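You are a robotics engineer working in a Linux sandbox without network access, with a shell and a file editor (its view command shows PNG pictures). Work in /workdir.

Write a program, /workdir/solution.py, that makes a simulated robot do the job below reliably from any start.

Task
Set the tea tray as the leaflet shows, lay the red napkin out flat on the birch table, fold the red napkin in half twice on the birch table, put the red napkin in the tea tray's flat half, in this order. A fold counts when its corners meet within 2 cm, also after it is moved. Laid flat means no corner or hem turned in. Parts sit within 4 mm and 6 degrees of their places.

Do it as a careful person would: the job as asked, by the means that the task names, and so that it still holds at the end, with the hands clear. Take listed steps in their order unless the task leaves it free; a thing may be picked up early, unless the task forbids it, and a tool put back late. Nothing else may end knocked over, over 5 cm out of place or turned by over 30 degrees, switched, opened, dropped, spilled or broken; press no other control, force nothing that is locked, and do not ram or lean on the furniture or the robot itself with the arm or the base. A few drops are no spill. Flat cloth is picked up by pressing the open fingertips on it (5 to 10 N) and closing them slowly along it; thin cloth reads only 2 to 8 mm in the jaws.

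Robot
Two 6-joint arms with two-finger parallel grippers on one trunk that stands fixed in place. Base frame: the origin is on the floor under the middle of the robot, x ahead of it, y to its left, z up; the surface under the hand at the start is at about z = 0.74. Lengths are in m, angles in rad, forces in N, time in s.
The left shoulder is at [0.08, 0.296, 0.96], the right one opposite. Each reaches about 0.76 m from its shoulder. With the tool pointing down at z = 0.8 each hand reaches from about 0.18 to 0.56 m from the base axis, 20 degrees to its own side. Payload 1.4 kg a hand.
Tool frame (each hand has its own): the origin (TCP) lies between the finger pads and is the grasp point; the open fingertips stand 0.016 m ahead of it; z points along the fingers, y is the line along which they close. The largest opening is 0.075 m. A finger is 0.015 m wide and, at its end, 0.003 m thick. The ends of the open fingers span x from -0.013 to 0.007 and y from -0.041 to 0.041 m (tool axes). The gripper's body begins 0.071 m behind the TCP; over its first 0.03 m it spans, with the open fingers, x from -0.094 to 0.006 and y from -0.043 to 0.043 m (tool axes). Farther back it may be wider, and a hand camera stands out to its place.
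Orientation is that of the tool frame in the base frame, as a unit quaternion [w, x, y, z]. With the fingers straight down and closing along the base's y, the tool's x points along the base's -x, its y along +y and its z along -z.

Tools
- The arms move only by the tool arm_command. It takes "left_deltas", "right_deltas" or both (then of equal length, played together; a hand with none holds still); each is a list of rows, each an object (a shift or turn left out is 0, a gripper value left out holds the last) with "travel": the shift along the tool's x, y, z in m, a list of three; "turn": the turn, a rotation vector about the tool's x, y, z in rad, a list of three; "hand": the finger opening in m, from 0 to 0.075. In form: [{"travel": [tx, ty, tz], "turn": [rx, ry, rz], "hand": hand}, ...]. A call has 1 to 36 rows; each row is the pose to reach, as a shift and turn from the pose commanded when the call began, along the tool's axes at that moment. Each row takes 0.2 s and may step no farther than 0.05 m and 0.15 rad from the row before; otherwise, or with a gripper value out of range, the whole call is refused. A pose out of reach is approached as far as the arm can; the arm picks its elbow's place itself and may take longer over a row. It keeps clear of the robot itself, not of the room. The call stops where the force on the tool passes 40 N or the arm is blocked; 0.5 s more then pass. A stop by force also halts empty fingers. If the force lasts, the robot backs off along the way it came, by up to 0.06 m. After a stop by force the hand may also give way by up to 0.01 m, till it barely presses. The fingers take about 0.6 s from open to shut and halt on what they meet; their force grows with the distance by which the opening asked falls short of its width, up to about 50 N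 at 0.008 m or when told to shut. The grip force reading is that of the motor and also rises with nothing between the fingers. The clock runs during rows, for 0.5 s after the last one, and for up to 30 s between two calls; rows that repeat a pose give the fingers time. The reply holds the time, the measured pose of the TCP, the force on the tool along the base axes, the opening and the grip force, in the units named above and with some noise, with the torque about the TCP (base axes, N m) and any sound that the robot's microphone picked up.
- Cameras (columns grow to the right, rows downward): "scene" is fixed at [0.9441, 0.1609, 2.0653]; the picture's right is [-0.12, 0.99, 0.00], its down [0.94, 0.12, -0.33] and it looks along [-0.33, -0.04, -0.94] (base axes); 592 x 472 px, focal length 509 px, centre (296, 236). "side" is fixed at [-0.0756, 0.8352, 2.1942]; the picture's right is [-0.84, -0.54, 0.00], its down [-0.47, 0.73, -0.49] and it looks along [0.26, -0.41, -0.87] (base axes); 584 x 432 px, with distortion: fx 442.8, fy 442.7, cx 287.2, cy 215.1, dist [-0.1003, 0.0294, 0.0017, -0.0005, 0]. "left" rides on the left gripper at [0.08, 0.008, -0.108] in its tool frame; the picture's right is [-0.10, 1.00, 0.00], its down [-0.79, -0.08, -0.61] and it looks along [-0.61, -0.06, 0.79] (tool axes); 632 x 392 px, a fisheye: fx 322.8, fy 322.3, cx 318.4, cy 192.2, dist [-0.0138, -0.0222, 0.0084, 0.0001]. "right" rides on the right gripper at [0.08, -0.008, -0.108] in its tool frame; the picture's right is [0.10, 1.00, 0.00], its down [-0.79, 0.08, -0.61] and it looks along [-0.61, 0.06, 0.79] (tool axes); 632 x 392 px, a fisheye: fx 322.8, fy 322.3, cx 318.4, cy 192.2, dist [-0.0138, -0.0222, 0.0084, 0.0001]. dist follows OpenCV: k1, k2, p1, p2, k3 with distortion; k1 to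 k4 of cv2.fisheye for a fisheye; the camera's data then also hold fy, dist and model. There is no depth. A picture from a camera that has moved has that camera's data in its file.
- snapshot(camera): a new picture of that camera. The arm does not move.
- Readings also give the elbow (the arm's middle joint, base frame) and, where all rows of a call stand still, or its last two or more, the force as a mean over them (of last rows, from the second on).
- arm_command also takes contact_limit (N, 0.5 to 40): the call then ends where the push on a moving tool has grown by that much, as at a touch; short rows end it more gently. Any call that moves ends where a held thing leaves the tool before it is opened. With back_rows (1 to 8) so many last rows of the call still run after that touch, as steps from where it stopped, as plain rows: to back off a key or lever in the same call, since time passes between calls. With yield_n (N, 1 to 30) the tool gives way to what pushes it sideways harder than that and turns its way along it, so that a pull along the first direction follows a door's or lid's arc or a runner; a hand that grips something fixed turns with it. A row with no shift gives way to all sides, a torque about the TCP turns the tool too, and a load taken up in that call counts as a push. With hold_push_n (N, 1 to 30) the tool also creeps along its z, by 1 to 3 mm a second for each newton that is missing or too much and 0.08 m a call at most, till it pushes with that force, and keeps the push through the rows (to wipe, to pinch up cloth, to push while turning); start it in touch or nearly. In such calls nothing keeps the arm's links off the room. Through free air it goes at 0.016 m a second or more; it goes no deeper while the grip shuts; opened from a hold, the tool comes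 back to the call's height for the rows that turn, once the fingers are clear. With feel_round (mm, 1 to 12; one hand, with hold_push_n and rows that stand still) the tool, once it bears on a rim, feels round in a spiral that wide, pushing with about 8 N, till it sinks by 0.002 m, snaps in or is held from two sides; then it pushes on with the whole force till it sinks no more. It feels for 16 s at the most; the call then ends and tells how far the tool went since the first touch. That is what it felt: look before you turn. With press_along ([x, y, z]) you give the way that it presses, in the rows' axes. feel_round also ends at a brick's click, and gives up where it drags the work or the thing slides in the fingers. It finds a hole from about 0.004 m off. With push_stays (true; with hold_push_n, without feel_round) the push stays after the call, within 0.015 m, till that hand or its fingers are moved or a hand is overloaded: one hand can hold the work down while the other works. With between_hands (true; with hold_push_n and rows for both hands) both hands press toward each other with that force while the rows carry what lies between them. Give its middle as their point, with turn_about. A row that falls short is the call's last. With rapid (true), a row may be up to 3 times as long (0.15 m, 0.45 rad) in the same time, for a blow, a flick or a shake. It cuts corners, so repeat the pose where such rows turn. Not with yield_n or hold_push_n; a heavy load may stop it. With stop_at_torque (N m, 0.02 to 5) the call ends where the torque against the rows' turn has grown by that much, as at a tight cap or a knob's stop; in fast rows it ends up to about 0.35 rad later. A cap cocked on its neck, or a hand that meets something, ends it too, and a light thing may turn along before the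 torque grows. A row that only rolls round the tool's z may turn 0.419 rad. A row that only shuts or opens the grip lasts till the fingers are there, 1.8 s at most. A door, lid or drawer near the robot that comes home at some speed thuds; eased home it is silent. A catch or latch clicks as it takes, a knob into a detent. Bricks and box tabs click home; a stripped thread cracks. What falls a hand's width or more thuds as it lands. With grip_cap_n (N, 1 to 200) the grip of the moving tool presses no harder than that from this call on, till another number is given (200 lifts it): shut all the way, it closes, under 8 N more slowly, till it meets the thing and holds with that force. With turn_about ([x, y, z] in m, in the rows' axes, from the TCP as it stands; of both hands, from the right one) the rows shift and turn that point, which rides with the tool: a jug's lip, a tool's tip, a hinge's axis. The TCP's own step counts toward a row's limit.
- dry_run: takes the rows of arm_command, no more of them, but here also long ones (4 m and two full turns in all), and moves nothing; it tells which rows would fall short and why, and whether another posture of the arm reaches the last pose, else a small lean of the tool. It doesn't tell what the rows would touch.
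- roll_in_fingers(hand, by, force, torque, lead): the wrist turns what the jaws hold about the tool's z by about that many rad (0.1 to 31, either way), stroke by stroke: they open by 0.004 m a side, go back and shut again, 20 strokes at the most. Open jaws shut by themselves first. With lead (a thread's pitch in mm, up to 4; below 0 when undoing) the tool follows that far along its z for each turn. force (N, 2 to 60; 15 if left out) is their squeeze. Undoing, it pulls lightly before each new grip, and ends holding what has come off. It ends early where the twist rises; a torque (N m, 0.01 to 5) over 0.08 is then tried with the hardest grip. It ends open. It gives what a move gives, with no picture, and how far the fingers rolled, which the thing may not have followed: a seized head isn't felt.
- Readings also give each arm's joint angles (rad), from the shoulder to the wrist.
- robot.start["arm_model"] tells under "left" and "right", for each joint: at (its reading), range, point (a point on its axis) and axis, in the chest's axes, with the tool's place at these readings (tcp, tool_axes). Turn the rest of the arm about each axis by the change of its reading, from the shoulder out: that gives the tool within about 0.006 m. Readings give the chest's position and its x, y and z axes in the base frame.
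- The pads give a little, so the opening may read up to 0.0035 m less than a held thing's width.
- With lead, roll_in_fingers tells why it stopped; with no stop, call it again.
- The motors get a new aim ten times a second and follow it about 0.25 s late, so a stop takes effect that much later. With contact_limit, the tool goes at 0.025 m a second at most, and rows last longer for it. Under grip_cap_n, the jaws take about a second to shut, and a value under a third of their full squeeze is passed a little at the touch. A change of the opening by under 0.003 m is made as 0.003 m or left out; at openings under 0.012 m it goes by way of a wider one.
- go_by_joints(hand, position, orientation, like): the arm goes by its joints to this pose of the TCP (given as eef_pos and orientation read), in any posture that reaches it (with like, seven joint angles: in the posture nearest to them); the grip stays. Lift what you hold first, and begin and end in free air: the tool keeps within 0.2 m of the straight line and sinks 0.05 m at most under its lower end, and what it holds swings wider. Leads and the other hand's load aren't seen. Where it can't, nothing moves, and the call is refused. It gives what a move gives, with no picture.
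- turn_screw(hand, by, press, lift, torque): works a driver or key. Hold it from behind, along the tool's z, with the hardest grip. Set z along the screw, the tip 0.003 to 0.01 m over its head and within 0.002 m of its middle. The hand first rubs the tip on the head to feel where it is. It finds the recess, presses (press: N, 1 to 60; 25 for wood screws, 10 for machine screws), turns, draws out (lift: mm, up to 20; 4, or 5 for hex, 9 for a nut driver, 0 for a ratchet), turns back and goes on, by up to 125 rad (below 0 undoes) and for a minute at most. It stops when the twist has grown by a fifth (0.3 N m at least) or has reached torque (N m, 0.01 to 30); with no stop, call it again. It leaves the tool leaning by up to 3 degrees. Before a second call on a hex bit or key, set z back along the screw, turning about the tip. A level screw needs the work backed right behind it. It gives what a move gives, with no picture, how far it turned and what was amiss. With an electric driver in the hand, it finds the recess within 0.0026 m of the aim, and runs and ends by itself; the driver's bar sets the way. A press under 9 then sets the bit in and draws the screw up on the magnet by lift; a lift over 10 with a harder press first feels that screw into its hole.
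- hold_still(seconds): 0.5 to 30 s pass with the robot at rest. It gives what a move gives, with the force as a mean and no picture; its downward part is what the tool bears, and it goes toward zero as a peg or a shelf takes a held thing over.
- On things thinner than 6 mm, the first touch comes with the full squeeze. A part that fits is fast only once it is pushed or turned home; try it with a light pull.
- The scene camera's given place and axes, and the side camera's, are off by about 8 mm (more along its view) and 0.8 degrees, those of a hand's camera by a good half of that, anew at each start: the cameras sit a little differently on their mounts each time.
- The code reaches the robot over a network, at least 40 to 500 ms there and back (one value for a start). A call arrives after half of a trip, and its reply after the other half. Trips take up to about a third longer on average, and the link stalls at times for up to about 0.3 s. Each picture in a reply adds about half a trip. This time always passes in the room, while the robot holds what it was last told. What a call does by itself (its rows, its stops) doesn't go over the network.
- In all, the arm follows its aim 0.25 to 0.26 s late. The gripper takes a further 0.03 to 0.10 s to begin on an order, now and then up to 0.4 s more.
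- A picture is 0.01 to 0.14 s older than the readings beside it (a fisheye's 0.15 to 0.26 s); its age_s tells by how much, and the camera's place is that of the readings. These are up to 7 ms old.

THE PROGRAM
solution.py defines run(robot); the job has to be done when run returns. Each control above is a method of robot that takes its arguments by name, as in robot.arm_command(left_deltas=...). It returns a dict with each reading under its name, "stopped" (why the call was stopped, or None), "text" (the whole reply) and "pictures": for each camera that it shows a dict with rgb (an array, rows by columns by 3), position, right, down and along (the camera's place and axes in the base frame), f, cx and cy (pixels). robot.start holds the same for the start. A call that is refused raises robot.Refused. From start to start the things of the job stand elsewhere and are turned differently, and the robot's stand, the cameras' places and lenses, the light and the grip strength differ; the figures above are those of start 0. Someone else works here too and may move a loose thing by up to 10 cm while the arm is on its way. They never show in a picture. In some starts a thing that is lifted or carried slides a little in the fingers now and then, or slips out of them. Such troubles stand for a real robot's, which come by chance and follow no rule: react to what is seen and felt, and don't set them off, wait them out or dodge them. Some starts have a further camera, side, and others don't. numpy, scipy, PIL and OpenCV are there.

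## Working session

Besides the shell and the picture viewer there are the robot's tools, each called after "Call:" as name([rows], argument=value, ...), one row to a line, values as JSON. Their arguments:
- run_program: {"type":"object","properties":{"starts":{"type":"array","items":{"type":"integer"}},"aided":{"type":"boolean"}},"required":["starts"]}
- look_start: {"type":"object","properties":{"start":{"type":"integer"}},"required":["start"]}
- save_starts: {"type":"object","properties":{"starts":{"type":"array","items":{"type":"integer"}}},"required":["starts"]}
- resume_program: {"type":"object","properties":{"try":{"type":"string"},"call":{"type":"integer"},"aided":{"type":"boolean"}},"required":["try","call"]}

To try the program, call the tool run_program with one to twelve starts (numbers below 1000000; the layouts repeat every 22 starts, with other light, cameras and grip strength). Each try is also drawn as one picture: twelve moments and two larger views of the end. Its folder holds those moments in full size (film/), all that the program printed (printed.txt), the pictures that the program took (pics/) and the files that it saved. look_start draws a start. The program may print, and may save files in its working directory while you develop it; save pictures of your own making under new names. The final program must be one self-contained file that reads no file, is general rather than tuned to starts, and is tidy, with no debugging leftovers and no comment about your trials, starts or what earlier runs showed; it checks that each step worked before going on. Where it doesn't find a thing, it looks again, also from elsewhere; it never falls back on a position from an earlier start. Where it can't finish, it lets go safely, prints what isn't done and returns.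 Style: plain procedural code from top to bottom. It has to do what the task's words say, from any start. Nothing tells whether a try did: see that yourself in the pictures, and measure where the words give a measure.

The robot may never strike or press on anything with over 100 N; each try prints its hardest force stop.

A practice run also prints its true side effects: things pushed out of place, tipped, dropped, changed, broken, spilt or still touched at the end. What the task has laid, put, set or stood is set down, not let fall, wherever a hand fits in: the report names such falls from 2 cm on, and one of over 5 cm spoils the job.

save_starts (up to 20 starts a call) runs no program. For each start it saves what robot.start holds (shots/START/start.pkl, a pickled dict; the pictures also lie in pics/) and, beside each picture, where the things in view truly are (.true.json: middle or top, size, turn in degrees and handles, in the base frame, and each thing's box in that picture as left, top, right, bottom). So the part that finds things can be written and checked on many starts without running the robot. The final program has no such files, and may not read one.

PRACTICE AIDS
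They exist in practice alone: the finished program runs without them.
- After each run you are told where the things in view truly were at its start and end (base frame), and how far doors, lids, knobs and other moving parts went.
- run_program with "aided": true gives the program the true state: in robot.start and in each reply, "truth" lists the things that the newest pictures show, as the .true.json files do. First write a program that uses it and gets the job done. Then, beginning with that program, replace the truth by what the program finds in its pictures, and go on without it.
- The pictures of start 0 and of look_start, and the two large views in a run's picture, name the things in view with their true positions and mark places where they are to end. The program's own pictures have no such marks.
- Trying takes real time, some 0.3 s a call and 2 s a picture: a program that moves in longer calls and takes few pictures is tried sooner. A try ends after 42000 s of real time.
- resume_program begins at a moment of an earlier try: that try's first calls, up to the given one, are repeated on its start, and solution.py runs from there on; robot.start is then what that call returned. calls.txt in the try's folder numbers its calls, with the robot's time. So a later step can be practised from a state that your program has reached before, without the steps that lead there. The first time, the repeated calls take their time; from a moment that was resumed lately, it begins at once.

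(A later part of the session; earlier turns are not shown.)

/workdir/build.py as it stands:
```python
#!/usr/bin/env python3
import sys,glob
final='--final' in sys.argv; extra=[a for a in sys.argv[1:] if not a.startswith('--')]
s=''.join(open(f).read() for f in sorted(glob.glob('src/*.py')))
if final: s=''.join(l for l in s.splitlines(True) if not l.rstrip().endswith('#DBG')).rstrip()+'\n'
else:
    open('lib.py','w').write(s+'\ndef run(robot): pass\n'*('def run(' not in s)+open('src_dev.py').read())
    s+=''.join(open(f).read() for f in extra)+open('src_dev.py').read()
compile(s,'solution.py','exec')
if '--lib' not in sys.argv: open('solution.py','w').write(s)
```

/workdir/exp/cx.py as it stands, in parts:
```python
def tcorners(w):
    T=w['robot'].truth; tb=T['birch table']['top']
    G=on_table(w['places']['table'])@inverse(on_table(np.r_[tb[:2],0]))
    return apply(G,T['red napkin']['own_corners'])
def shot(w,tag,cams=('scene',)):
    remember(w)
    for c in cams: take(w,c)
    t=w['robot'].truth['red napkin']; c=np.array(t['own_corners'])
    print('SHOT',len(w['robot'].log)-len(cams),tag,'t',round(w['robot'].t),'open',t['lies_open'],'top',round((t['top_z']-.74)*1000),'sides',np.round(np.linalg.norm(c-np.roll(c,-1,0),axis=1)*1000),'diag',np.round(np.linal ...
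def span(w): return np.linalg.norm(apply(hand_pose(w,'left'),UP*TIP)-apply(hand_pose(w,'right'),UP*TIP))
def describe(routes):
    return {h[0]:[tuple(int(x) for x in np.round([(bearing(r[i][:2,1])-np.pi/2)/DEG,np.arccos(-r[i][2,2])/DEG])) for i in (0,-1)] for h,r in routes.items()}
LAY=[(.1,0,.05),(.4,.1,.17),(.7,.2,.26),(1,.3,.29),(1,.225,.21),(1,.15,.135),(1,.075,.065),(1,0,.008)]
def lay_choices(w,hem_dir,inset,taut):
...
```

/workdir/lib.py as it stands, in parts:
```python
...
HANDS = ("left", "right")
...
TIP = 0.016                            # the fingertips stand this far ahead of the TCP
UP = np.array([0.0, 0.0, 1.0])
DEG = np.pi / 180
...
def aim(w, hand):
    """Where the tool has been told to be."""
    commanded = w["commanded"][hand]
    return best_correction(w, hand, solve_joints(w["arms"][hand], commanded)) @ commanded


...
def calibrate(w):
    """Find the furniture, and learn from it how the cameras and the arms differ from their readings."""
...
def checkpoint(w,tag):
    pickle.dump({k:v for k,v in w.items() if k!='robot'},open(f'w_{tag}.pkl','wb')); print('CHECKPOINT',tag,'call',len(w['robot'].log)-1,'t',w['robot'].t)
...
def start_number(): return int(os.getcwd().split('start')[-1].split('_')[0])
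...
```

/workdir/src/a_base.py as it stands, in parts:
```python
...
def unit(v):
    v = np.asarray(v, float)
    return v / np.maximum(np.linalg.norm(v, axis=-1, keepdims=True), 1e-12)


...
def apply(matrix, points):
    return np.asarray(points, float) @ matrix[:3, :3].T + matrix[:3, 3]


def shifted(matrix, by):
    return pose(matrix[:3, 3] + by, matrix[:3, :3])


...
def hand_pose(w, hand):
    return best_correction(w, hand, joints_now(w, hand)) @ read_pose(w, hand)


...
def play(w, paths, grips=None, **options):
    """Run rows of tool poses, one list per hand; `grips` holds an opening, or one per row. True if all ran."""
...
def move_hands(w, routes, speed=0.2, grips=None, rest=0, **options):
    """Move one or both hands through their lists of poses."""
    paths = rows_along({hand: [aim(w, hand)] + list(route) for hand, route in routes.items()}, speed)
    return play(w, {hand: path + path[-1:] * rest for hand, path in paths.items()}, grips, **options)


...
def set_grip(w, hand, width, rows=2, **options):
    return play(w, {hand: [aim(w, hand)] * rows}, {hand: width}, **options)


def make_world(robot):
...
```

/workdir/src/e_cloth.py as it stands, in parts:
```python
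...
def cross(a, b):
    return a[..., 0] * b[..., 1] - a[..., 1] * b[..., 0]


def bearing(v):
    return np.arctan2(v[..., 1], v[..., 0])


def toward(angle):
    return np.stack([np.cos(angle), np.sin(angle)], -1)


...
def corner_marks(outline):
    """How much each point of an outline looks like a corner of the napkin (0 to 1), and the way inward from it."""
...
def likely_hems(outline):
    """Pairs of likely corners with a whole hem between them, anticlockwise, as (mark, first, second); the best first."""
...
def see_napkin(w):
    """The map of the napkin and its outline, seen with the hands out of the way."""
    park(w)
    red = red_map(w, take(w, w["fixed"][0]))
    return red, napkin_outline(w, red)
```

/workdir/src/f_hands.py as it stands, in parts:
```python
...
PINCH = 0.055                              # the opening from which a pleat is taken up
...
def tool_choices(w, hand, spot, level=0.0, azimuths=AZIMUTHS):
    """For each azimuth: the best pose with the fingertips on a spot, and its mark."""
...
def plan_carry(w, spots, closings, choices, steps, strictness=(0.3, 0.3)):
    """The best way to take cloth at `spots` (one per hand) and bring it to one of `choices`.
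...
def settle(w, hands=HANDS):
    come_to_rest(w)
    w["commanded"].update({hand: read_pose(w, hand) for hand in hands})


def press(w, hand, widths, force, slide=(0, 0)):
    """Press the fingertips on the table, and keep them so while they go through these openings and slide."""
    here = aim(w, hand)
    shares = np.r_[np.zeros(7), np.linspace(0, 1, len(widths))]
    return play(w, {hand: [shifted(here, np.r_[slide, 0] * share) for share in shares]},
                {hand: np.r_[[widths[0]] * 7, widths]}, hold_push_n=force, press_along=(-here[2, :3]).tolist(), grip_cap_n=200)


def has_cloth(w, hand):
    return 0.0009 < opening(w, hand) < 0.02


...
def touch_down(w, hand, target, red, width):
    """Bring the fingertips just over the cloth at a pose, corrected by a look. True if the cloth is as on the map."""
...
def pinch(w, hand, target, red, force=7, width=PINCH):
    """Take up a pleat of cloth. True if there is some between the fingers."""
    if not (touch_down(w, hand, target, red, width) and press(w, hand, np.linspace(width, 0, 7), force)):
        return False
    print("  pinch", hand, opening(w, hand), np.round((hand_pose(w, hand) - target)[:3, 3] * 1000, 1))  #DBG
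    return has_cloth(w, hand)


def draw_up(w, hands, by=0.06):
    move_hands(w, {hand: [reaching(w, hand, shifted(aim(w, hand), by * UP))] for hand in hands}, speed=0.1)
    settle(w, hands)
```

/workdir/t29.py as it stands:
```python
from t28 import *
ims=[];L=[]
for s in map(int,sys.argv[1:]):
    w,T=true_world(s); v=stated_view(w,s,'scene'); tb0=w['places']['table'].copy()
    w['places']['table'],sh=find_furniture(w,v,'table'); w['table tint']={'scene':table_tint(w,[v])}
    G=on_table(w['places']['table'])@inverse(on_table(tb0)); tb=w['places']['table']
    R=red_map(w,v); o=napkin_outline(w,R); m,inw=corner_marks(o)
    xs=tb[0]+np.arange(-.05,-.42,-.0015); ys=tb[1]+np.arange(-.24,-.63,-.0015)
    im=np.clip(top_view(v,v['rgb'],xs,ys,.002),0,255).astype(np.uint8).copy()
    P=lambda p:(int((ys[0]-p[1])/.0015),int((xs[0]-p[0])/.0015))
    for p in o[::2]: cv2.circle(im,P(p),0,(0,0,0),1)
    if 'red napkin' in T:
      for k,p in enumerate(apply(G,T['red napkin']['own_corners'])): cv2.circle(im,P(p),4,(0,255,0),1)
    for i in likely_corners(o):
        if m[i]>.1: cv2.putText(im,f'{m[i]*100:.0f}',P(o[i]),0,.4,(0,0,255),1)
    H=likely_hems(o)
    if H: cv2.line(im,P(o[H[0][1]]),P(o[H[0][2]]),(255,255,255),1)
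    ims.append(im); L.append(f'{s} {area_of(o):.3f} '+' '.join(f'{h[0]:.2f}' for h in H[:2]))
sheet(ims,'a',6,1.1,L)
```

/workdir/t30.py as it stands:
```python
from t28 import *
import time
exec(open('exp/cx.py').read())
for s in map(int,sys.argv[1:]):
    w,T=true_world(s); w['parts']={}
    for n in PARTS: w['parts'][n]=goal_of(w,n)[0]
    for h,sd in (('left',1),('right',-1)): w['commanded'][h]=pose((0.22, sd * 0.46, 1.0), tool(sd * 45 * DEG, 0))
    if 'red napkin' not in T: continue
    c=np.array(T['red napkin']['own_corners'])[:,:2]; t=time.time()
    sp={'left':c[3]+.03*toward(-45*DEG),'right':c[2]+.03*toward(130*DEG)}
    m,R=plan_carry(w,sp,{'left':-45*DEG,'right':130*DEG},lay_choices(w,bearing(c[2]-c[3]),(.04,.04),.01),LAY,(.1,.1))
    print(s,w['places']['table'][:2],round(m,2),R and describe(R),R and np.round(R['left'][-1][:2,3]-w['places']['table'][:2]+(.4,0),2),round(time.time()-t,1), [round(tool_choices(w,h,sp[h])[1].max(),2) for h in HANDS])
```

```bash
cd /workdir && cat >> exp/cx.py <<'E'
def tips(w,f): return np.array([apply(f(w,h),UP*TIP) for h in HANDS])
def pull_taut(w,lag=.014,most=6):
    settle(w); out=[]
    for _ in range(most):
        t=tips(w,aim); d=unit(t[0]-t[1])
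        move_hands(w,{h:[shifted(aim(w,h),s*.007*d)] for h,s in (('left',1),('right',-1))},speed=.05,rest=3)
        a,b=(np.linalg.norm(np.subtract(*tips(w,f))) for f in (aim,hand_pose)); out.append((round(a*1000),round(b*1000)))
        if a-b>lag: break
    print('  taut',out); return a
def spread(w,h,e1,e2,extra=.008,force=4):
    c=unit(aim(w,h)[:2,1]); s=(PINCH/2*abs(c@e1)+extra)*e1+(PINCH/2*abs(c@e2)+extra)*e2
    press(w,h,np.linspace(0,PINCH,5),force,s)
def lay_hem(w,red,spots,closings,inset,strict,lag=.014,force=7,shake=False,width=PINCH,tag='hang'):
    m,R=plan_carry(w,spots,closings,lay_choices(w,bearing(spots['right']-spots['left']),inset,-.01),LAY,strict)
    print('plan',round(m,2),R and describe(R))
    if not R: return False
    ok=all(pinch(w,h,R[h][0],red,force,width) for h in ('right','left'))
    if ok:
        move_hands(w,{h:R[h][1:5] for h in R},speed=.15)
        s=pull_taut(w,lag); d=unit(R['left'][-1][:3,3]-R['right'][-1][:3,3]); fw=np.cross(d,UP)
        if shake:
            for by in (-.05,.02,-.05,.02):
                P={h:aim(w,h) for h in R}; play(w,{h:[shifted(P[h],by*UP),P[h]] for h in R},rapid=True)
        shot(w,tag,('scene',))
        e=(s-np.linalg.norm(apply(R['left'][-1],UP*TIP)-apply(R['right'][-1],UP*TIP)))/2
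        move_hands(w,{h:[shifted(p,k*e*d) for p in R[h][5:]] for h,k in (('left',1),('right',-1))},speed=.12,rest=1)
        print('  end span',round(span(w),3),[has_cloth(w,h) for h in R]); settle(w)
        for h,k in (('left',1),('right',-1)): spread(w,h,k*d[:2],-fw[:2])
    else:
        for h in HANDS: set_grip(w,h,PINCH)
    draw_up(w,[h for h in HANDS if aim(w,h)[2,3]<.85] or ['left']); return ok
def stroke(w,h,red,spot,by,force=4,width=.02):
    F,m=tool_choices(w,h,spot); m=np.minimum(m,tool_choices(w,h,spot+by)[1]); t=F[m.argmax()]
    print('  stroke',h,round(m.max(),2),round(np.arccos(-t[2,2])/DEG))
    if m.max()>0 and touch_down(w,h,t,red,width):
        press(w,h,[width]*(2+int(np.linalg.norm(by)/.008)),force,by); print('  slid',np.round((hand_pose(w,h)-t)[:3,3]*1000),np.round(by*1000)); draw_up(w,[h])
E
cat > exp/c4.py <<'E'
def run(robot):
    w=make_world(robot); calibrate(w); checkpoint(w,'cal'); k=start_number()//22
    red,o=see_napkin(w); shot(w,'start'); inw=corner_marks(o)[1]; _,i,j=likely_hems(o)[0]
    sp={'left':o[i]+.03*toward(inw[i]),'right':o[j]+.03*toward(inw[j])}
    lay_hem(w,red,sp,{'left':inw[i],'right':inw[j]},(.035,.04),(.15,.1))
    # a: in from the held hem, b: in from the side hem, closing direction of the left hand beside the hem's normal
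    styles=[(.024,.024,-45,.014,0),(.024,.024,-45,.026,0),(.03,.012,0,.014,0),(.012,.03,90,.014,0),(.016,.016,-45,.014,0),(.024,.024,-45,.014,1)]
    for trial in range(3):
        red,o=see_napkin(w); shot(w,'flat'); checkpoint(w,f'flat{trial}')
        c=tcorners(w)[:,:2]; a,b,az,lag,shake=styles[(k+trial//2*3)%6]; print('STYLE',a,b,az,lag,shake)
        along=unit(c[3]-c[2]); fw=np.array([along[1],-along[0]])
        sp={'left':c[3]+a*fw-b*along,'right':c[2]+a*fw+b*along}
        lay_hem(w,red,sp,{'left':bearing(fw)+az*DEG,'right':bearing(fw)-az*DEG},(.045,.04),(2,1),lag,shake=shake)
    red,o=see_napkin(w); shot(w,'flat'); checkpoint(w,'flat3')
    for i in (1,0,2,3):
        c=tcorners(w)[:,:2]; out=unit(c[i]-c.mean(0))
        stroke(w,'right' if i in (1,2) else 'left',red,c[i]-.03*out,.04*out,force=[3,5][k%2])
        red,o=see_napkin(w); shot(w,'stroked')
    checkpoint(w,'stroked')
E
./build.py exp/cx.py exp/c4.py
```

```text
(no output)
```

Call:
run_program(starts=[11,33,55,77,99,121], aided=true)

```text
start 11: the program ran to its end; ended at 438 s after 231 calls; force stops 0; side effects: none; picture: runs/017_start11/film.png
truly, at the start (base frame, m): wooden tea tray middle [0.612, 0.294, 0.751], turned -97.0 degrees; tea cup middle [0.397, 0.529, 0.784], turned -122.0 degrees; mint tea tin middle [0.415, 0.234, 0.778], turned -90.0 degrees; sugar pot middle [0.365, 0.141, 0.768], turned -121.0 degrees; tea infuser middle [0.385, 0.414, 0.775], turned -2.0 degrees; cup lid middle [0.425, 0.322, 0.763], turned 83.0 degrees; sugar pot lid middle [0.361, 0.062, 0.753], turned 37.0 degrees; red napkin middle [0.515, -0.267, 0.757], its own corners [[0.525, -0.187, 0.763], [0.565, -0.271, 0.741], [0.558, -0.402, 0.741], [0.401, -0.204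, 0.741]], 37% lying open; birch table top [0.73, 0.12, 0.74], turned -90.0 degrees; tea tray's flat half top [0.603, 0.218, 0.745], turned -97.0 degrees; drying board middle [0.415, 0.29, 0.744], turned -90.0 degrees
truly, at the end (base frame, m): wooden tea tray middle [0.612, 0.294, 0.751], turned -97.0 degrees; tea cup middle [0.397, 0.529, 0.784], turned -122.0 degrees; mint tea tin middle [0.415, 0.234, 0.778], turned -90.0 degrees; sugar pot middle [0.365, 0.141, 0.768], turned -121.0 degrees; tea infuser middle [0.385, 0.414, 0.775], turned -2.0 degrees; cup lid middle [0.425, 0.322, 0.763], turned 83.0 degrees; sugar pot lid middle [0.361, 0.062, 0.753], turned 37.0 degrees; red napkin middle [0.431, -0.237, 0.745], its own corners [[0.517, -0.134, 0.741], [0.495, -0.424, 0.747], [0.447, -0.358, 0.741], [0.407, -0.049, 0.741]], 62% lying open; birch table top [0.73, 0.12, 0.74], turned -90.0 degrees; tea tray's flat half top [0.603, 0.218, 0.745], turned -97.0 degrees; moisture meter middle [0.35, -0.667, 0.91], turned 90.0 degrees; copper watering jug middle [0.138, -0.731, 0.962], turned -70.0 degrees; drying board middle [0.415, 0.29, 0.744], turned -90.0 degrees; soaking bowl middle [-0.07, -0.68, 0.928], turned 90.0 degrees

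start 33: the program ran to its end; ended at 400 s after 203 calls; force stops 0; side effects: none; picture: runs/017_start33/film.png
truly, at the start (base frame, m): wooden tea tray middle [0.612, 0.294, 0.751], turned -97.0 degrees; tea cup middle [0.397, 0.529, 0.784], turned -122.0 degrees; mint tea tin middle [0.415, 0.234, 0.778], turned -90.0 degrees; sugar pot middle [0.365, 0.141, 0.768], turned -120.0 degrees; tea infuser middle [0.385, 0.414, 0.775], turned -2.0 degrees; cup lid middle [0.425, 0.322, 0.763], turned 83.0 degrees; sugar pot lid middle [0.361, 0.062, 0.753], turned 37.0 degrees; red napkin middle [0.515, -0.267, 0.757], its own corners [[0.525, -0.186, 0.763], [0.566, -0.271, 0.741], [0.558, -0.402, 0.741], [0.401, -0.204, 0.741]], 37% lying open; birch table top [0.73, 0.12, 0.74], turned -90.0 degrees; tea tray's flat half top [0.603, 0.218, 0.745], turned -97.0 degrees; drying board middle [0.415, 0.29, 0.744], turned -90.0 degrees
truly, at the end (base frame, m): wooden tea tray middle [0.612, 0.294, 0.751], turned -97.0 degrees; tea cup middle [0.397, 0.529, 0.784], turned -122.0 degrees; mint tea tin middle [0.415, 0.234, 0.778], turned -90.0 degrees; sugar pot middle [0.365, 0.141, 0.768], turned -120.0 degrees; tea infuser middle [0.385, 0.414, 0.775], turned -2.0 degrees; cup lid middle [0.425, 0.322, 0.763], turned 83.0 degrees; sugar pot lid middle [0.355, 0.068, 0.749], turned 38.0 degrees; red napkin middle [0.506, -0.192, 0.745], its own corners [[0.529, -0.058, 0.741], [0.695, -0.167, 0.748], [0.503, -0.413, 0.741], [0.485, -0.123, 0.741]], 70% lying open; birch table top [0.73, 0.12, 0.74], turned -90.0 degrees; tea tray's flat half top [0.603, 0.218, 0.745], turned -97.0 degrees; moisture meter middle [0.35, -0.667, 0.91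], turned 90.0 degrees; copper watering jug middle [0.138, -0.731, 0.962], turned -70.0 degrees; drying board middle [0.415, 0.29, 0.744], turned -90.0 degrees; soaking bowl middle [-0.07, -0.68, 0.928], turned 90.0 degrees; seed jar lid middle [0.01, -0.85, 0.984], turned 90.0 degrees

start 55: the program ran to its end; ended at 413 s after 218 calls; force stops 0; side effects: none; picture: runs/017_start55/film.png
truly, at the start (base frame, m): wooden tea tray middle [0.612, 0.294, 0.751], turned -97.0 degrees; tea cup middle [0.397, 0.529, 0.784], turned -122.0 degrees; mint tea tin middle [0.415, 0.234, 0.778], turned -90.0 degrees; sugar pot middle [0.365, 0.141, 0.768], turned -120.0 degrees; tea infuser middle [0.385, 0.414, 0.775], turned -2.0 degrees; cup lid middle [0.425, 0.322, 0.763], turned 83.0 degrees; sugar pot lid middle [0.361, 0.062, 0.753], turned 37.0 degrees; red napkin middle [0.515, -0.267, 0.757], its own corners [[0.525, -0.186, 0.763], [0.566, -0.271, 0.741], [0.558, -0.402, 0.741], [0.401, -0.204, 0.741]], 37% lying open; birch table top [0.73, 0.12, 0.74], turned -90.0 degrees; tea tray's flat half top [0.603, 0.218, 0.745], turned -97.0 degrees; drying board middle [0.415, 0.29, 0.744], turned -90.0 degrees
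truly, at the end (base frame, m): wooden tea tray middle [0.612, 0.294, 0.751], turned -97.0 degrees; tea cup middle [0.397, 0.529, 0.784], turned -122.0 degrees; mint tea tin middle [0.415, 0.234, 0.778], turned -90.0 degrees; sugar pot middle [0.365, 0.141, 0.768], turned -121.0 degrees; tea infuser middle [0.385, 0.414, 0.775], turned -2.0 degrees; cup lid middle [0.425, 0.322, 0.763], turned 83.0 degrees; sugar pot lid middle [0.361, 0.062, 0.753], turned 37.0 degrees; red napkin middle [0.511, -0.112, 0.743], its own corners [[0.459, 0.089, 0.747], [0.679, -0.13, 0.749], [0.564, -0.309, 0.741], [0.547, 0.002, 0.741]], 62% lying open; birch table top [0.73, 0.12, 0.74], turned -90.0 degrees; tea tray's flat half top [0.603, 0.218, 0.745], turned -97.0 degrees; drying board middle [0.415, 0.29, 0.744], turned -90.0 degrees; moisture meter middle [0.35, -0.667, 0.91], turned 90.0 degrees; tea tray leaflet middle [0.858, 0.215, 0.873], turned -91.0 degrees; seedling tray middle [0.62, -0.71, 0.934], turned 90.0 degrees

start 77: the program ran to its end; ended at 486 s after 242 calls; force stops 0; side effects: none; picture: runs/017_start77/film.png
truly, at the start (base frame, m): wooden tea tray middle [0.612, 0.294, 0.751], turned -97.0 degrees; tea cup middle [0.397, 0.529, 0.784], turned -122.0 degrees; mint tea tin middle [0.415, 0.234, 0.778], turned -90.0 degrees; sugar pot middle [0.365, 0.141, 0.768], turned -120.0 degrees; tea infuser middle [0.385, 0.414, 0.775], turned -2.0 degrees; cup lid middle [0.425, 0.322, 0.763], turned 83.0 degrees; sugar pot lid middle [0.361, 0.062, 0.753], turned 37.0 degrees; red napkin middle [0.515, -0.267, 0.757], its own corners [[0.525, -0.186, 0.763], [0.566, -0.271, 0.741], [0.558, -0.402, 0.741], [0.401, -0.204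, 0.741]], 37% lying open; birch table top [0.73, 0.12, 0.74], turned -90.0 degrees; tea tray's flat half top [0.603, 0.218, 0.745], turned -97.0 degrees; drying board middle [0.415, 0.29, 0.744], turned -90.0 degrees
truly, at the end (base frame, m): wooden tea tray middle [0.612, 0.294, 0.751], turned -97.0 degrees; tea cup middle [0.397, 0.529, 0.784], turned -122.0 degrees; mint tea tin middle [0.415, 0.234, 0.778], turned -90.0 degrees; sugar pot middle [0.365, 0.141, 0.768], turned -120.0 degrees; tea infuser middle [0.385, 0.414, 0.775], turned -2.0 degrees; cup lid middle [0.425, 0.322, 0.763], turned 83.0 degrees; sugar pot lid middle [0.361, 0.062, 0.753], turned 37.0 degrees; red napkin middle [0.431, -0.085, 0.748], its own corners [[0.473, 0.112, 0.754], [0.587, -0.081, 0.749], [0.387, -0.309, 0.741], [0.404, -0.048, 0.754]], 49% lying open; birch table top [0.73, 0.12, 0.74], turned -90.0 degrees; tea tray's flat half top [0.603, 0.218, 0.745], turned -97.0 degrees; moisture meter middle [0.35, -0.667, 0.91], turned 90.0 degrees; copper watering jug middle [0.138, -0.731, 0.962], turned -70.0 degrees; drying board middle [0.415, 0.29, 0.744], turned -90.0 degrees; soaking bowl middle [-0.07, -0.68, 0.928], turned 90.0 degrees

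start 99: the program ran to its end; ended at 450 s after 218 calls; force stops 0; side effects: none; picture: runs/017_start99/film.png
truly, at the start (base frame, m): wooden tea tray middle [0.612, 0.294, 0.751], turned -97.0 degrees; tea cup middle [0.397, 0.529, 0.784], turned -122.0 degrees; mint tea tin middle [0.415, 0.234, 0.778], turned -90.0 degrees; sugar pot middle [0.365, 0.141, 0.768], turned -120.0 degrees; tea infuser middle [0.385, 0.414, 0.775], turned -2.0 degrees; cup lid middle [0.425, 0.322, 0.763], turned 83.0 degrees; sugar pot lid middle [0.361, 0.062, 0.753], turned 37.0 degrees; red napkin middle [0.515, -0.267, 0.757], its own corners [[0.525, -0.186, 0.763], [0.566, -0.271, 0.741], [0.558, -0.402, 0.741], [0.401, -0.204, 0.741]], 37% lying open; birch table top [0.73, 0.12, 0.74], turned -90.0 degrees; tea tray's flat half top [0.603, 0.218, 0.745], turned -97.0 degrees; drying board middle [0.415, 0.29, 0.744], turned -90.0 degrees
truly, at the end (base frame, m): wooden tea tray middle [0.612, 0.294, 0.751], turned -97.0 degrees; tea cup middle [0.397, 0.529, 0.784], turned -122.0 degrees; mint tea tin middle [0.415, 0.234, 0.778], turned -90.0 degrees; sugar pot middle [0.365, 0.141, 0.768], turned -120.0 degrees; tea infuser middle [0.385, 0.414, 0.775], turned -2.0 degrees; cup lid middle [0.425, 0.322, 0.763], turned 83.0 degrees; sugar pot lid middle [0.361, 0.062, 0.753], turned 37.0 degrees; red napkin middle [0.511, -0.205, 0.741], its own corners [[0.617, -0.007, 0.741], [0.7, -0.3, 0.75], [0.409, -0.401, 0.741], [0.32, -0.105, 0.738]], 100% lying open; birch table top [0.73, 0.12, 0.74], turned -90.0 degrees; tea tray's flat half top [0.603, 0.218, 0.745], turned -97.0 degrees; moisture meter middle [0.35, -0.667, 0.91],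 turned 90.0 degrees; copper watering jug middle [0.138, -0.731, 0.962], turned -70.0 degrees; drying board middle [0.415, 0.29, 0.744], turned -90.0 degrees; soaking bowl middle [-0.07, -0.68, 0.928], turned 90.0 degrees; seed jar lid middle [0.01, -0.85, 0.984], turned 90.0 degrees

start 121: the program ran to its end; ended at 325 s after 182 calls; force stops 0; side effects: none; picture: runs/017_start121/film.png
truly, at the start (base frame, m): wooden tea tray middle [0.612, 0.294, 0.751], turned -97.0 degrees; tea cup middle [0.397, 0.529, 0.784], turned -122.0 degrees; mint tea tin middle [0.415, 0.234, 0.778], turned -90.0 degrees; sugar pot middle [0.365, 0.141, 0.768], turned -121.0 degrees; tea infuser middle [0.385, 0.414, 0.775], turned -2.0 degrees; cup lid middle [0.425, 0.322, 0.763], turned 83.0 degrees; sugar pot lid middle [0.361, 0.062, 0.753], turned 37.0 degrees; red napkin middle [0.515, -0.267, 0.757], its own corners [[0.525, -0.187, 0.763], [0.565, -0.271, 0.741], [0.558, -0.402, 0.741], [0.401, -0.204, 0.741]], 37% lying open; birch table top [0.73, 0.12, 0.74], turned -90.0 degrees; tea tray's flat half top [0.603, 0.218, 0.745], turned -97.0 degrees; drying board middle [0.415, 0.29, 0.744], turned -90.0 degrees
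truly, at the end (base frame, m): wooden tea tray middle [0.612, 0.294, 0.751], turned -97.0 degrees; tea cup middle [0.397, 0.529, 0.784], turned -122.0 degrees; mint tea tin middle [0.415, 0.234, 0.778], turned -90.0 degrees; sugar pot middle [0.365, 0.141, 0.768], turned -121.0 degrees; tea infuser middle [0.385, 0.414, 0.775], turned -2.0 degrees; cup lid middle [0.425, 0.322, 0.763], turned 83.0 degrees; sugar pot lid middle [0.361, 0.062, 0.753], turned 37.0 degrees; red napkin middle [0.536, -0.236, 0.741], its own corners [[0.669, -0.054, 0.741], [0.711, -0.362, 0.749], [0.408, -0.418, 0.741], [0.36, -0.107, 0.741]], 100% lying open; birch table top [0.73, 0.12, 0.74], turned -90.0 degrees; tea tray's flat half top [0.603, 0.218, 0.745], turned -97.0 degrees; moisture meter middle [0.35, -0.667, 0.91], turned 90.0 degrees; copper watering jug middle [0.138, -0.731, 0.962], turned -70.0 degrees; drying board middle [0.415, 0.29, 0.744], turned -90.0 degrees; soaking bowl middle [-0.07, -0.68, 0.928], turned 90.0 degrees
```

```bash
cd /workdir && for s in 11 99; do echo == $s; sed -n '/CHECKPOINT cal/,$p' runs/017_start$s/dbg.txt | grep -v -e sunk -e '  look' -e CHECK | cut -c1-200; done; python3 cs.py 017 flat,stroked scene 8 .75
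```

```text
== 11
SHOT 34 start t 65 open 0.37 top 53 sides [ 96. 131. 253. 127.] diag [219. 177.] z [23.  1.  1.  1.] w 0.075 0.075
plan 0.41 {'l': [(-80, 48), (-120, 20)], 'r': [(40, 0), (0, 0)]}
  cloth shift right [-0. -0.] 0.96
  pinch right 0.0015 [-3.1 -1.6 -1.2]
  cloth shift left [-0. -0.] 0.91
  pinch left 0.0024 [  7.4 -14.1  -5.4]
  taut [(205, 206), (219, 222), (233, 235), (247, 245), (261, 252), (275, 257)]
SHOT 62 hang t 119 open 0.18 top 288 sides [273. 259. 272. 163.] diag [370. 308.] z [ 76.  20. 269. 232.] w 0.0024 0.0015
  end span 0.244 [True, True]
SHOT 72 flat t 141 open 0.9 top 19 sides [301. 299. 293. 225.] diag [429. 356.] z [1. 9. 1. 1.] w 0.075 0.075
STYLE 0.024 0.024 -45 0.014 0
plan 0.64 {'l': [(-120, 40), (-110, 30)], 'r': [(-50, 0), (-40, 0)]}
  cloth shift right [-0. -2.] 0.98
  pinch right 0.0019 [-1.5 -1.  -0.8]
  cloth shift left [-24. -22.] 0.87
  pinch left 0.0024 [-26.9 -28.5  -5.4]
  taut [(210, 208), (224, 221), (238, 228), (252, 234)]
SHOT 98 hang t 188 open 0.19 top 319 sides [298. 235. 232. 173.] diag [378. 269.] z [119.  68. 299. 258.] w 0.0024 0.0019
  end span 0.226 [True, True]
  !! 106 208.8 ['left hand out of reach, approached as far as the arm can: row 26 (row 26: joint 4 at its end (1 is at the shoulder); short by 0.023 m and 0.122 rad)']
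SHOT 108 flat t 209 open 0.85 top 31 sides [305. 229. 281. 244.] diag [371. 381.] z [1. 9. 1. 1.] w 0.075 0.0746
STYLE 0.024 0.024 -45 0.014 0
plan 0.64 {'l': [(-100, 10), (-110, 30)], 'r': [(-20, 0), (-30, 0)]}
  cloth shift right [ 2. -2.] 0.98
  pinch right 0.0019 [ 0.5 -2.2 -0.8]
  cloth shift left [  8. -16.] 0.89
  pinch left 0.002 [  8.9 -17.7  -2.3]
  taut [(210, 208), (224, 219), (238, 227), (252, 235)]
SHOT 134 hang t 267 open 0.18 top 331 sides [274.  82. 241. 141.] diag [254. 297.] z [ 81. 166. 226. 218.] w 0.002 0.0019
  end span 0.233 [True, True]
SHOT 145 flat t 289 open 0.71 top 29 sides [291.  69. 271. 201.] diag [325. 283.] z [1. 1. 1. 1.] w 0.0746 0.075
STYLE 0.012 0.03 90 0.014 0
plan 0.68 {'l': [(0, 40), (-20, 20)], 'r': [(20, 0), (0, 0)]}
  cloth shift right [-2. -2.] 1.0
  pinch right 0.0019 [-2.2 -3.3 -1.3]
  cloth shift left [ 10. -22.] 0.96
  pinch left 0.0017 [ 18.1 -20.9  -3. ]
  taut [(209, 202), (223, 208)]
SHOT 169 hang t 337 open 0.24 top 324 sides [223. 116. 262. 124.] diag [181. 283.] z [ 87. 228. 129. 151.] w 0.0019 0.0019
  end span 0.197 [True, True]
SHOT 179 flat t 357 open 0.55 top 32 sides [251.  52. 313. 130.] diag [214. 359.] z [1. 2. 1. 1.] w 0.0746 0.075
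  stroke right 1.0 0
  cloth shift right [-0. -0.] 0.98
  slid [  6. -37.  -1.] [  6. -39.]
SHOT 194 stroked t 378 open 0.6 top 33 sides [278.  85. 304. 137.] diag [211. 384.] z [1. 7. 1. 1.] w 0.0746 0.075
  stroke left 0.6 48
  cloth shift left [-6.  6.] 0.68
  !! 199 392.0 ['left hand out of reach, approached as far as the arm can: row 22 (row 22: joint 4 at its end (1 is at the shoulder); short by 0.009 m and 0.035 rad)']
SHOT 201 stroked t 392 open 0.6 top 33 sides [278.  85. 304. 137.] diag [211. 384.] z [1. 7. 1. 1.] w 0.0746 0.075
  stroke right 1.0 0
  cloth shift right [-0. -0.] 0.99
  slid [ -6. -34.  -1.] [ -5. -40.]
SHOT 216 stroked t 413 open 0.6 top 33 sides [297.  84. 307. 136.] diag [237. 384.] z [1. 7. 1. 1.] w 0.0746 0.075
  stroke left 0.96 20
  cloth shift left [-0.  6.] 0.99
  slid [-9. 29. -2.] [-10.  39.]
  !! 229 438.1 ['left hand out of reach, approached as far as the arm can: row 18 (row 18: joint 4 at its end (1 is at the shoulder); short by 0.024 m and 0.017 rad)']
SHOT 231 stroked t 438 open 0.62 top 32 sides [291.  82. 312. 139.] diag [235. 385.] z [1. 7. 1. 1.] w 0.075 0.075
== 99
SHOT 34 start t 72 open 0.37 top 53 sides [ 97. 131. 253. 127.] diag [220. 178.] z [23.  1.  1.  1.] w 0.0751 0.0751
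plan 0.42 {'l': [(-80, 48), (-120, 20)], 'r': [(60, 0), (20, 0)]}
  cloth shift right [ 2. -2.] 0.95
  pinch right 0.0019 [-1.7 -4.4 -0.5]
  cloth shift left [-0. -0.] 0.86
  pinch left 0.0024 [  7.2 -12.2  -5.5]
  taut [(207, 207), (221, 222), (235, 235), (249, 248), (263, 261), (277, 268)]
SHOT 61 hang t 126 open 0.12 top 314 sides [268. 218. 287. 178.] diag [370. 308.] z [ 56.  70. 284. 234.] w 0.0024 0.0019
  end span 0.257 [True, True]
SHOT 71 flat t 150 open 0.94 top 11 sides [301. 296. 297. 309.] diag [446. 403.] z [ 1. 10.  1.  0.] w 0.0751 0.0751
STYLE 0.016 0.016 -45 0.014 0
plan 0.72 {'l': [(-120, 0), (-110, 30)], 'r': [(-20, 0), (-20, 0)]}
  cloth shift right [-0. -4.] 0.99
  pinch right 0.0019 [-0.7  0.2 -2.8]
  cloth shift left [ -8. -16.] 0.97
  pinch left 0.0019 [ -5.4 -15.3  -2.8]
  taut [(210, 207), (224, 220), (238, 236), (252, 249), (266, 255), (280, 259)]
SHOT 98 hang t 206 open 0.2 top 318 sides [299. 227. 233. 245.] diag [373. 334.] z [  4.  73. 290. 248.] w 0.0019 0.0016
  end span 0.258 [True, True]
SHOT 108 flat t 229 open 0.99 top 10 sides [303. 297. 303. 315.] diag [428. 433.] z [ 1. 10.  1.  2.] w 0.0751 0.0748
STYLE 0.016 0.016 -45 0.014 0
plan 0.71 {'l': [(-110, 0), (-110, 30)], 'r': [(-10, 0), (-20, 0)]}
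  cloth shift right [-0. -2.] 0.99
  pinch right 0.0073 [ 0.5  3.5 -2.5]
  cloth shift left [ -6. -30.] 0.97
  !! 125 272.1 ['stopped in row 11 (left hand): the held thing left the tool; the commanded pose is now the measured one']
SHOT 133 flat t 286 open 0.95 top 18 sides [305. 297. 258. 306.] diag [407. 417.] z [ 1. 10.  1. -5.] w 0.0748 0.0748
STYLE 0.024 0.024 -45 0.026 0
plan 0.33 {'l': [(-100, 10), (-110, 30)], 'r': [(-20, 0), (-30, 0)]}
  cloth shift right [-0. -4.] 0.97
  pinch right 0.0016 [-1.6 -4.6 -1.5]
  cloth shift left [ 12. -50.] 0.84
  !! 148 324.3 ['left hand out of reach, approached as far as the arm can: row 5 (row 5: joint 4 at its end (1 is at the shoulder); short by 0.009 m and 0.0 rad)']
SHOT 157 flat t 339 open 0.81 top 34 sides [309. 300. 159. 309.] diag [369. 385.] z [ 1. 10.  1. -6.] w 0.0748 0.0751
  stroke right 0.85 30
  cloth shift right [-0. -4.] 0.98
  !! 166 357.0 ['right hand out of reach, approached as far as the arm can: row 14 (row 14: the arm is stretched; short by 0.003 m and 0.0 rad)']
  slid [ 53. -20.   3.] [ 36. -18.]
SHOT 172 stroked t 366 open 0.9 top 28 sides [311. 304. 227. 312.] diag [401. 412.] z [ 1. 10.  1.  1.] w 0.0748 0.0745
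  stroke left 0.6 48
  cloth shift left [-6.  6.] 0.75
  slid [23. 34. -4.] [18. 36.]
SHOT 190 stroked t 398 open 0.94 top 21 sides [311. 305. 263. 309.] diag [428. 410.] z [ 1. 10.  1.  1.] w 0.0745 0.0745
  stroke right 1.0 0
  cloth shift right [ 2. -2.] 0.97
  slid [-18. -34.  -2.] [-21. -34.]
SHOT 204 stroked t 421 open 0.97 top 13 sides [304. 311. 295. 305.] diag [447. 412.] z [ 1. 10.  1.  1.] w 0.0745 0.0748
  stroke left 0.96 20
  cloth shift left [-0.  4.] 0.99
  slid [-28.   8.  -2.] [-35.  20.]
SHOT 218 stroked t 449 open 1.0 top 10 sides [305. 308. 309. 313.] diag [446. 427.] z [ 1. 10.  1. -2.] w 0.0748 0.0748
```

View /workdir/v/a.png

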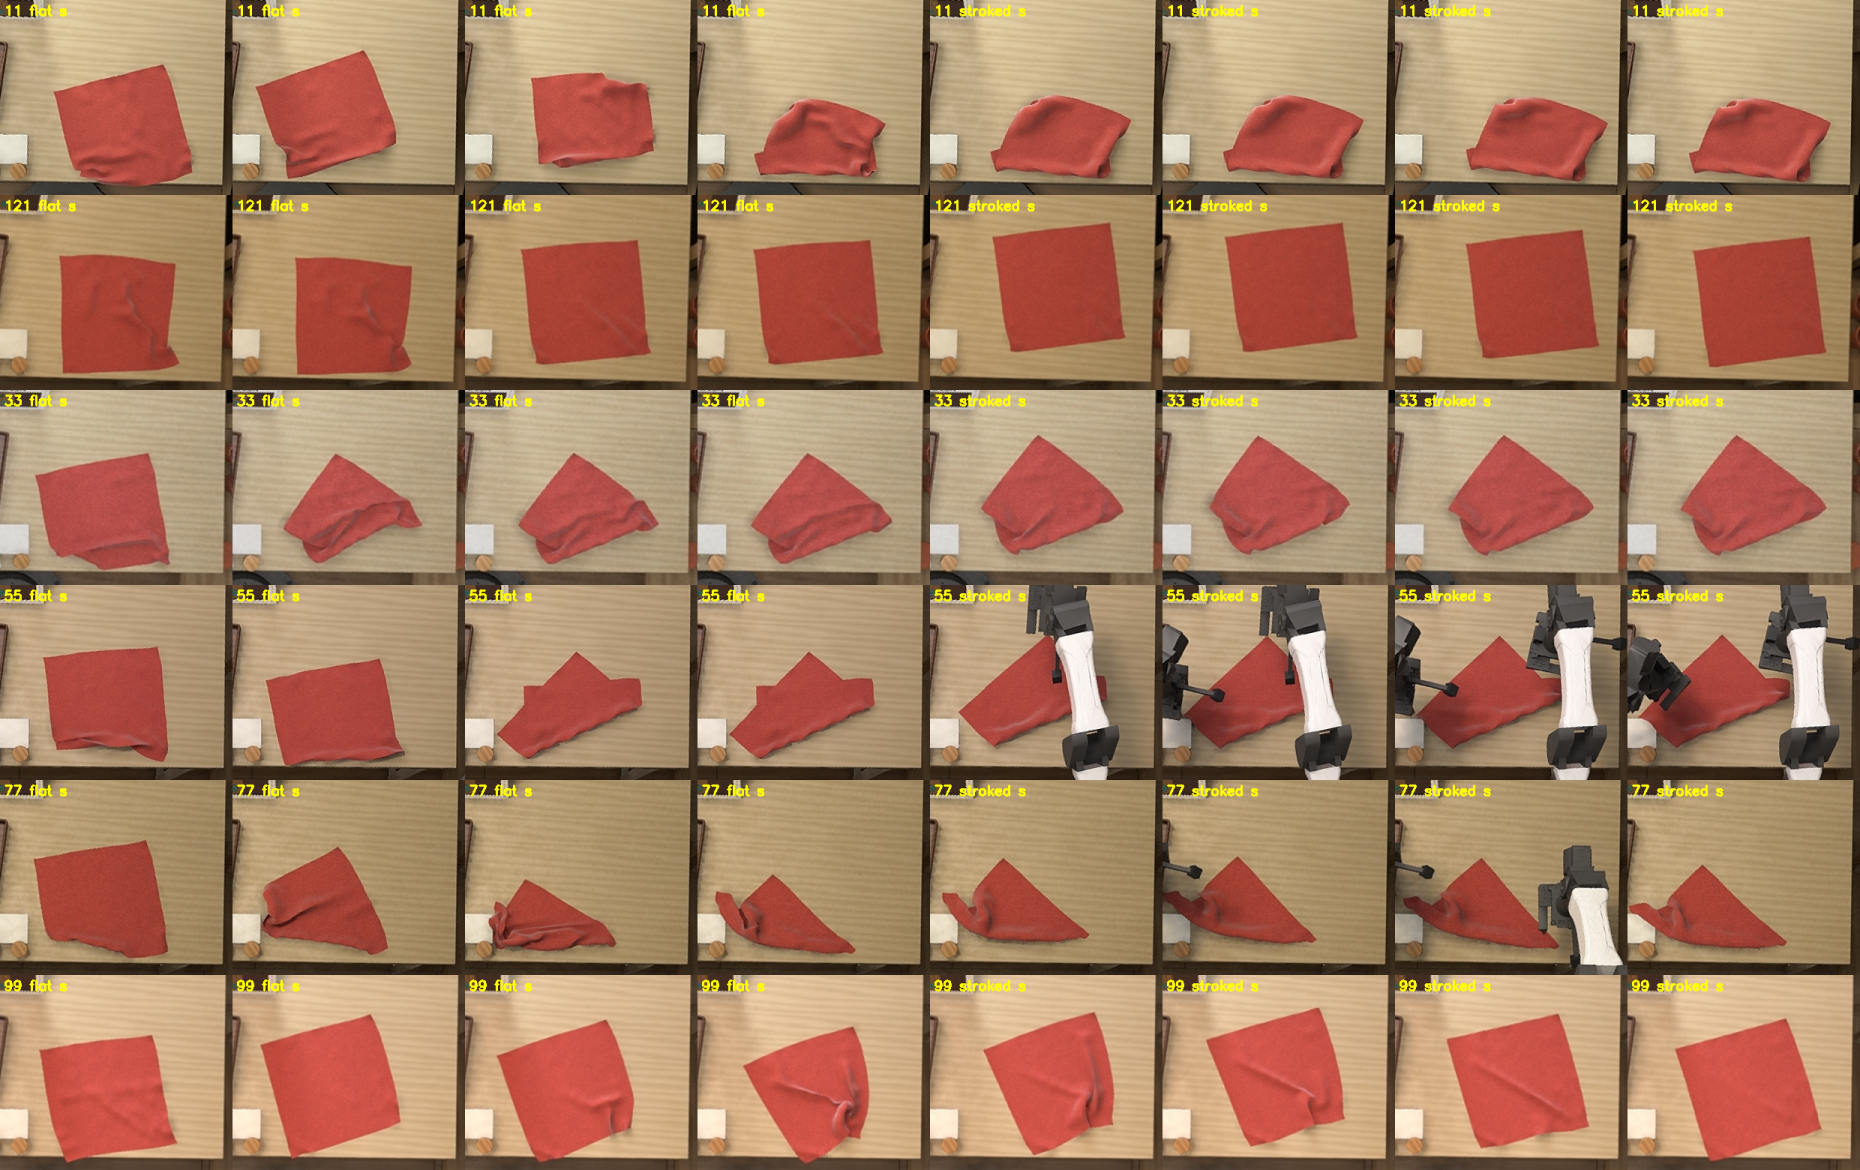

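```bash
cd /workdir && for s in 33 55 77 121; do echo == $s; sed -n '/CHECKPOINT cal/,$p' runs/017_start$s/dbg.txt | grep -e ' flat t' -e STYLE -e taut -e '!!' -e 'plan -' -e stroked | grep -v CHECK| cut -c1-125; done
```

```text
== 33
  taut [(205, 205), (219, 222), (233, 236), (247, 249), (261, 263), (275, 274)]
SHOT 72 flat t 146 open 0.87 top 18 sides [307. 302. 263. 194.] diag [432. 290.] z [1. 8. 1. 1.] w 0.0745 0.0749
STYLE 0.024 0.024 -45 0.026 0
  taut [(212, 212), (226, 225), (240, 234), (254, 241), (268, 247), (282, 253)]
SHOT 111 flat t 223 open 0.57 top 27 sides [185. 296. 290.  37.] diag [326. 177.] z [ 1.  8. 14.  1.] w 0.0745 0.0749
STYLE 0.024 0.024 -45 0.026 0
plan -0.4 {'l': [(0, 48), (0, 20)], 'r': [(-50, 0), (-50, 0)]}
SHOT 132 flat t 274 open 0.61 top 27 sides [186. 299. 288.  45.] diag [332. 174.] z [1. 7. 1. 1.] w 0.0745 0.0749
STYLE 0.016 0.016 -45 0.014 0
plan -0.45 {'l': [(0, 48), (0, 20)], 'r': [(-50, 0), (-50, 0)]}
SHOT 153 flat t 314 open 0.61 top 26 sides [188. 292. 288.  45.] diag [332. 175.] z [1. 8. 1. 1.] w 0.0745 0.0749
SHOT 167 stroked t 337 open 0.69 top 27 sides [193. 307. 285.  64.] diag [333. 217.] z [1. 8. 1. 1.] w 0.0745 0.0749
SHOT 181 stroked t 363 open 0.7 top 26 sides [183. 307. 271.  66.] diag [322. 209.] z [1. 8. 1. 1.] w 0.0749 0.0749
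SHOT 196 stroked t 386 open 0.7 top 28 sides [199. 312. 291.  78.] diag [356. 215.] z [1. 8. 1. 1.] w 0.0749 0.0749
SHOT 203 stroked t 400 open 0.7 top 28 sides [199. 312. 291.  78.] diag [356. 215.] z [1. 8. 1. 1.] w 0.0745 0.0749
== 55
  taut [(205, 207), (219, 222), (233, 235), (247, 248), (261, 262), (275, 272)]
  !! 70 149.0 ['left hand out of reach, approached as far as the arm can: row 27 (row 27: joint 4 at its end (1 is at the sho
SHOT 72 flat t 149 open 0.84 top 24 sides [304. 305. 292. 231.] diag [424. 371.] z [1. 8. 1. 1.] w 0.0746 0.0746
STYLE 0.03 0.012 0 0.014 0
plan -0.04 {'l': [(70, 0), (70, 20)], 'r': [(80, 0), (90, 0)]}
  taut [(210, 211), (224, 225), (238, 240), (252, 254), (266, 268), (280, 280)]
  !! 109 228.8 ['left hand out of reach, approached as far as the arm can: row 22 (row 22: joint 4 at its end (1 is at the sh
SHOT 111 flat t 229 open 0.8 top 20 sides [307. 238. 290. 165.] diag [399. 309.] z [1. 9. 1. 1.] w 0.0746 0.0746
STYLE 0.03 0.012 0 0.014 0
  taut [(202, 203), (216, 217), (230, 231), (244, 246), (258, 259), (272, 273)]
  !! 147 310.1 ['left hand out of reach, approached as far as the arm can: row 25 (row 25: joint 4 at its end (1 is at the sh
SHOT 149 flat t 310 open 0.58 top 20 sides [304. 181. 307. 148.] diag [407. 165.] z [1. 9. 1. 1.] w 0.075 0.0748
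STYLE 0.024 0.024 -45 0.014 1
plan -0.85 {'l': [(0, 48), (0, 20)], 'r': [(-40, 20), (-40, 0)]}
  !! 164 337.1 ['left hand out of reach, approached as far as the arm can: row 14 (row 14: joint 4 at its end (1 is at the sh
SHOT 166 flat t 337 open 0.58 top 20 sides [304. 181. 307. 148.] diag [407. 165.] z [1. 9. 1. 1.] w 0.075 0.0746
  !! 179 358.6 ["right hand out of reach, approached as far as the arm can: row 3 (row 3: the arm can't take that pose from t
SHOT 181 stroked t 359 open 0.62 top 22 sides [314. 186. 309. 107.] diag [401. 207.] z [1. 9. 1. 1.] w 0.075 0.075
  !! 194 381.2 ["right hand out of reach, approached as far as the arm can: row 2 (row 2: the arm can't take that pose from t
SHOT 196 stroked t 381 open 0.61 top 20 sides [308. 205. 307. 122.] diag [409. 187.] z [12.  9.  1.  1.] w 0.075 0.075
  !! 201 389.6 ['left hand out of reach, approached as far as the arm can: row 3 (row 3: joint 4 at its end (1 is at the shou
SHOT 203 stroked t 390 open 0.61 top 20 sides [308. 205. 307. 122.] diag [409. 187.] z [12.  9.  1.  1.] w 0.075 0.075
  !! 216 412.1 ['right hand out of reach, approached as far as the arm can: row 2 (row 2: joint 4 at its end (1 is at the sho
SHOT 218 stroked t 412 open 0.62 top 20 sides [310. 213. 311. 124.] diag [412. 187.] z [7. 9. 1. 1.] w 0.0748 0.075
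== 77
  taut [(207, 209), (221, 224), (235, 235), (249, 250), (263, 263), (277, 277)]
  !! 71 153.8 ['left hand out of reach, approached as far as the arm can: row 28 (row 28: joint 4 at its end (1 is at the sho
SHOT 73 flat t 154 open 0.87 top 17 sides [300. 299. 279. 181.] diag [435. 284.] z [1. 9. 1. 1.] w 0.075 0.0745
STYLE 0.012 0.03 90 0.014 0
  taut [(214, 215), (228, 223), (242, 231), (256, 237)]
SHOT 110 flat t 233 open 0.63 top 34 sides [203. 299. 280.  46.] diag [304. 159.] z [1. 9. 1. 1.] w 0.075 0.075
STYLE 0.012 0.03 90 0.014 0
  taut [(210, 209), (224, 219), (238, 226), (252, 232)]
SHOT 146 flat t 304 open 0.41 top 42 sides [ 96. 297. 250. 119.] diag [340. 154.] z [6. 9. 1. 4.] w 0.0749 0.0745
STYLE 0.024 0.024 -45 0.014 0
  taut [(200, 194), (214, 200)]
SHOT 181 flat t 387 open 0.43 top 45 sides [155. 299. 262. 156.] diag [402. 157.] z [11.  9.  1.  9.] w 0.0748 0.0748
SHOT 196 stroked t 412 open 0.49 top 49 sides [185. 306. 260. 162.] diag [407. 186.] z [10.  9.  1. 11.] w 0.0748 0.075
  !! 210 437.6 ['left hand out of reach, approached as far as the arm can: row 3 (row 3: joint 4 at its end (1 is at the shou
SHOT 212 stroked t 438 open 0.49 top 43 sides [219. 303. 260. 172.] diag [426. 182.] z [ 3.  9.  1. 12.] w 0.0748 0.075
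  !! 225 459.7 ['left hand out of reach, approached as far as the arm can: row 2 (row 2: joint 4 at its end (1 is at the shou
SHOT 227 stroked t 460 open 0.51 top 41 sides [234. 311. 264. 173.] diag [434. 185.] z [ 8.  9.  1. 14.] w 0.0748 0.075
SHOT 242 stroked t 486 open 0.49 top 37 sides [224. 303. 262. 174.] diag [430. 186.] z [14.  9.  1. 14.] w 0.075 0.075
== 121
  taut [(208, 207), (222, 224), (236, 238), (250, 248), (264, 254), (278, 259)]
SHOT 72 flat t 135 open 0.92 top 21 sides [308. 263. 313. 315.] diag [431. 415.] z [1. 9. 1. 1.] w 0.0749 0.0746
STYLE 0.024 0.024 -45 0.014 1
SHOT 89 flat t 166 open 0.92 top 18 sides [310. 256. 306. 312.] diag [420. 417.] z [1. 9. 1. 1.] w 0.0749 0.0749
STYLE 0.024 0.024 -45 0.014 1
  taut [(208, 206), (222, 220), (236, 234), (250, 248), (264, 261), (278, 272)]
SHOT 132 flat t 248 open 0.98 top 14 sides [309. 299. 309. 306.] diag [443. 421.] z [1. 9. 1. 1.] w 0.0746 0.0749
STYLE 0.03 0.012 0 0.014 0
plan -inf None
SHOT 135 flat t 253 open 0.98 top 14 sides [309. 299. 309. 306.] diag [443. 421.] z [1. 9. 1. 1.] w 0.0746 0.0749
SHOT 149 stroked t 275 open 1.0 top 9 sides [313. 306. 310. 308.] diag [446. 429.] z [1. 9. 1. 1.] w 0.0746 0.0749
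SHOT 152 stroked t 277 open 1.0 top 9 sides [313. 306. 310. 308.] diag [446. 429.] z [1. 9. 1. 1.] w 0.0746 0.0749
SHOT 167 stroked t 298 open 1.0 top 9 sides [310. 310. 313. 306.] diag [448. 428.] z [1. 9. 1. 1.] w 0.0746 0.0749
SHOT 182 stroked t 324 open 1.0 top 9 sides [311. 308. 315. 314.] diag [448. 434.] z [1. 9. 1. 1.] w 0.0749 0.0749
```

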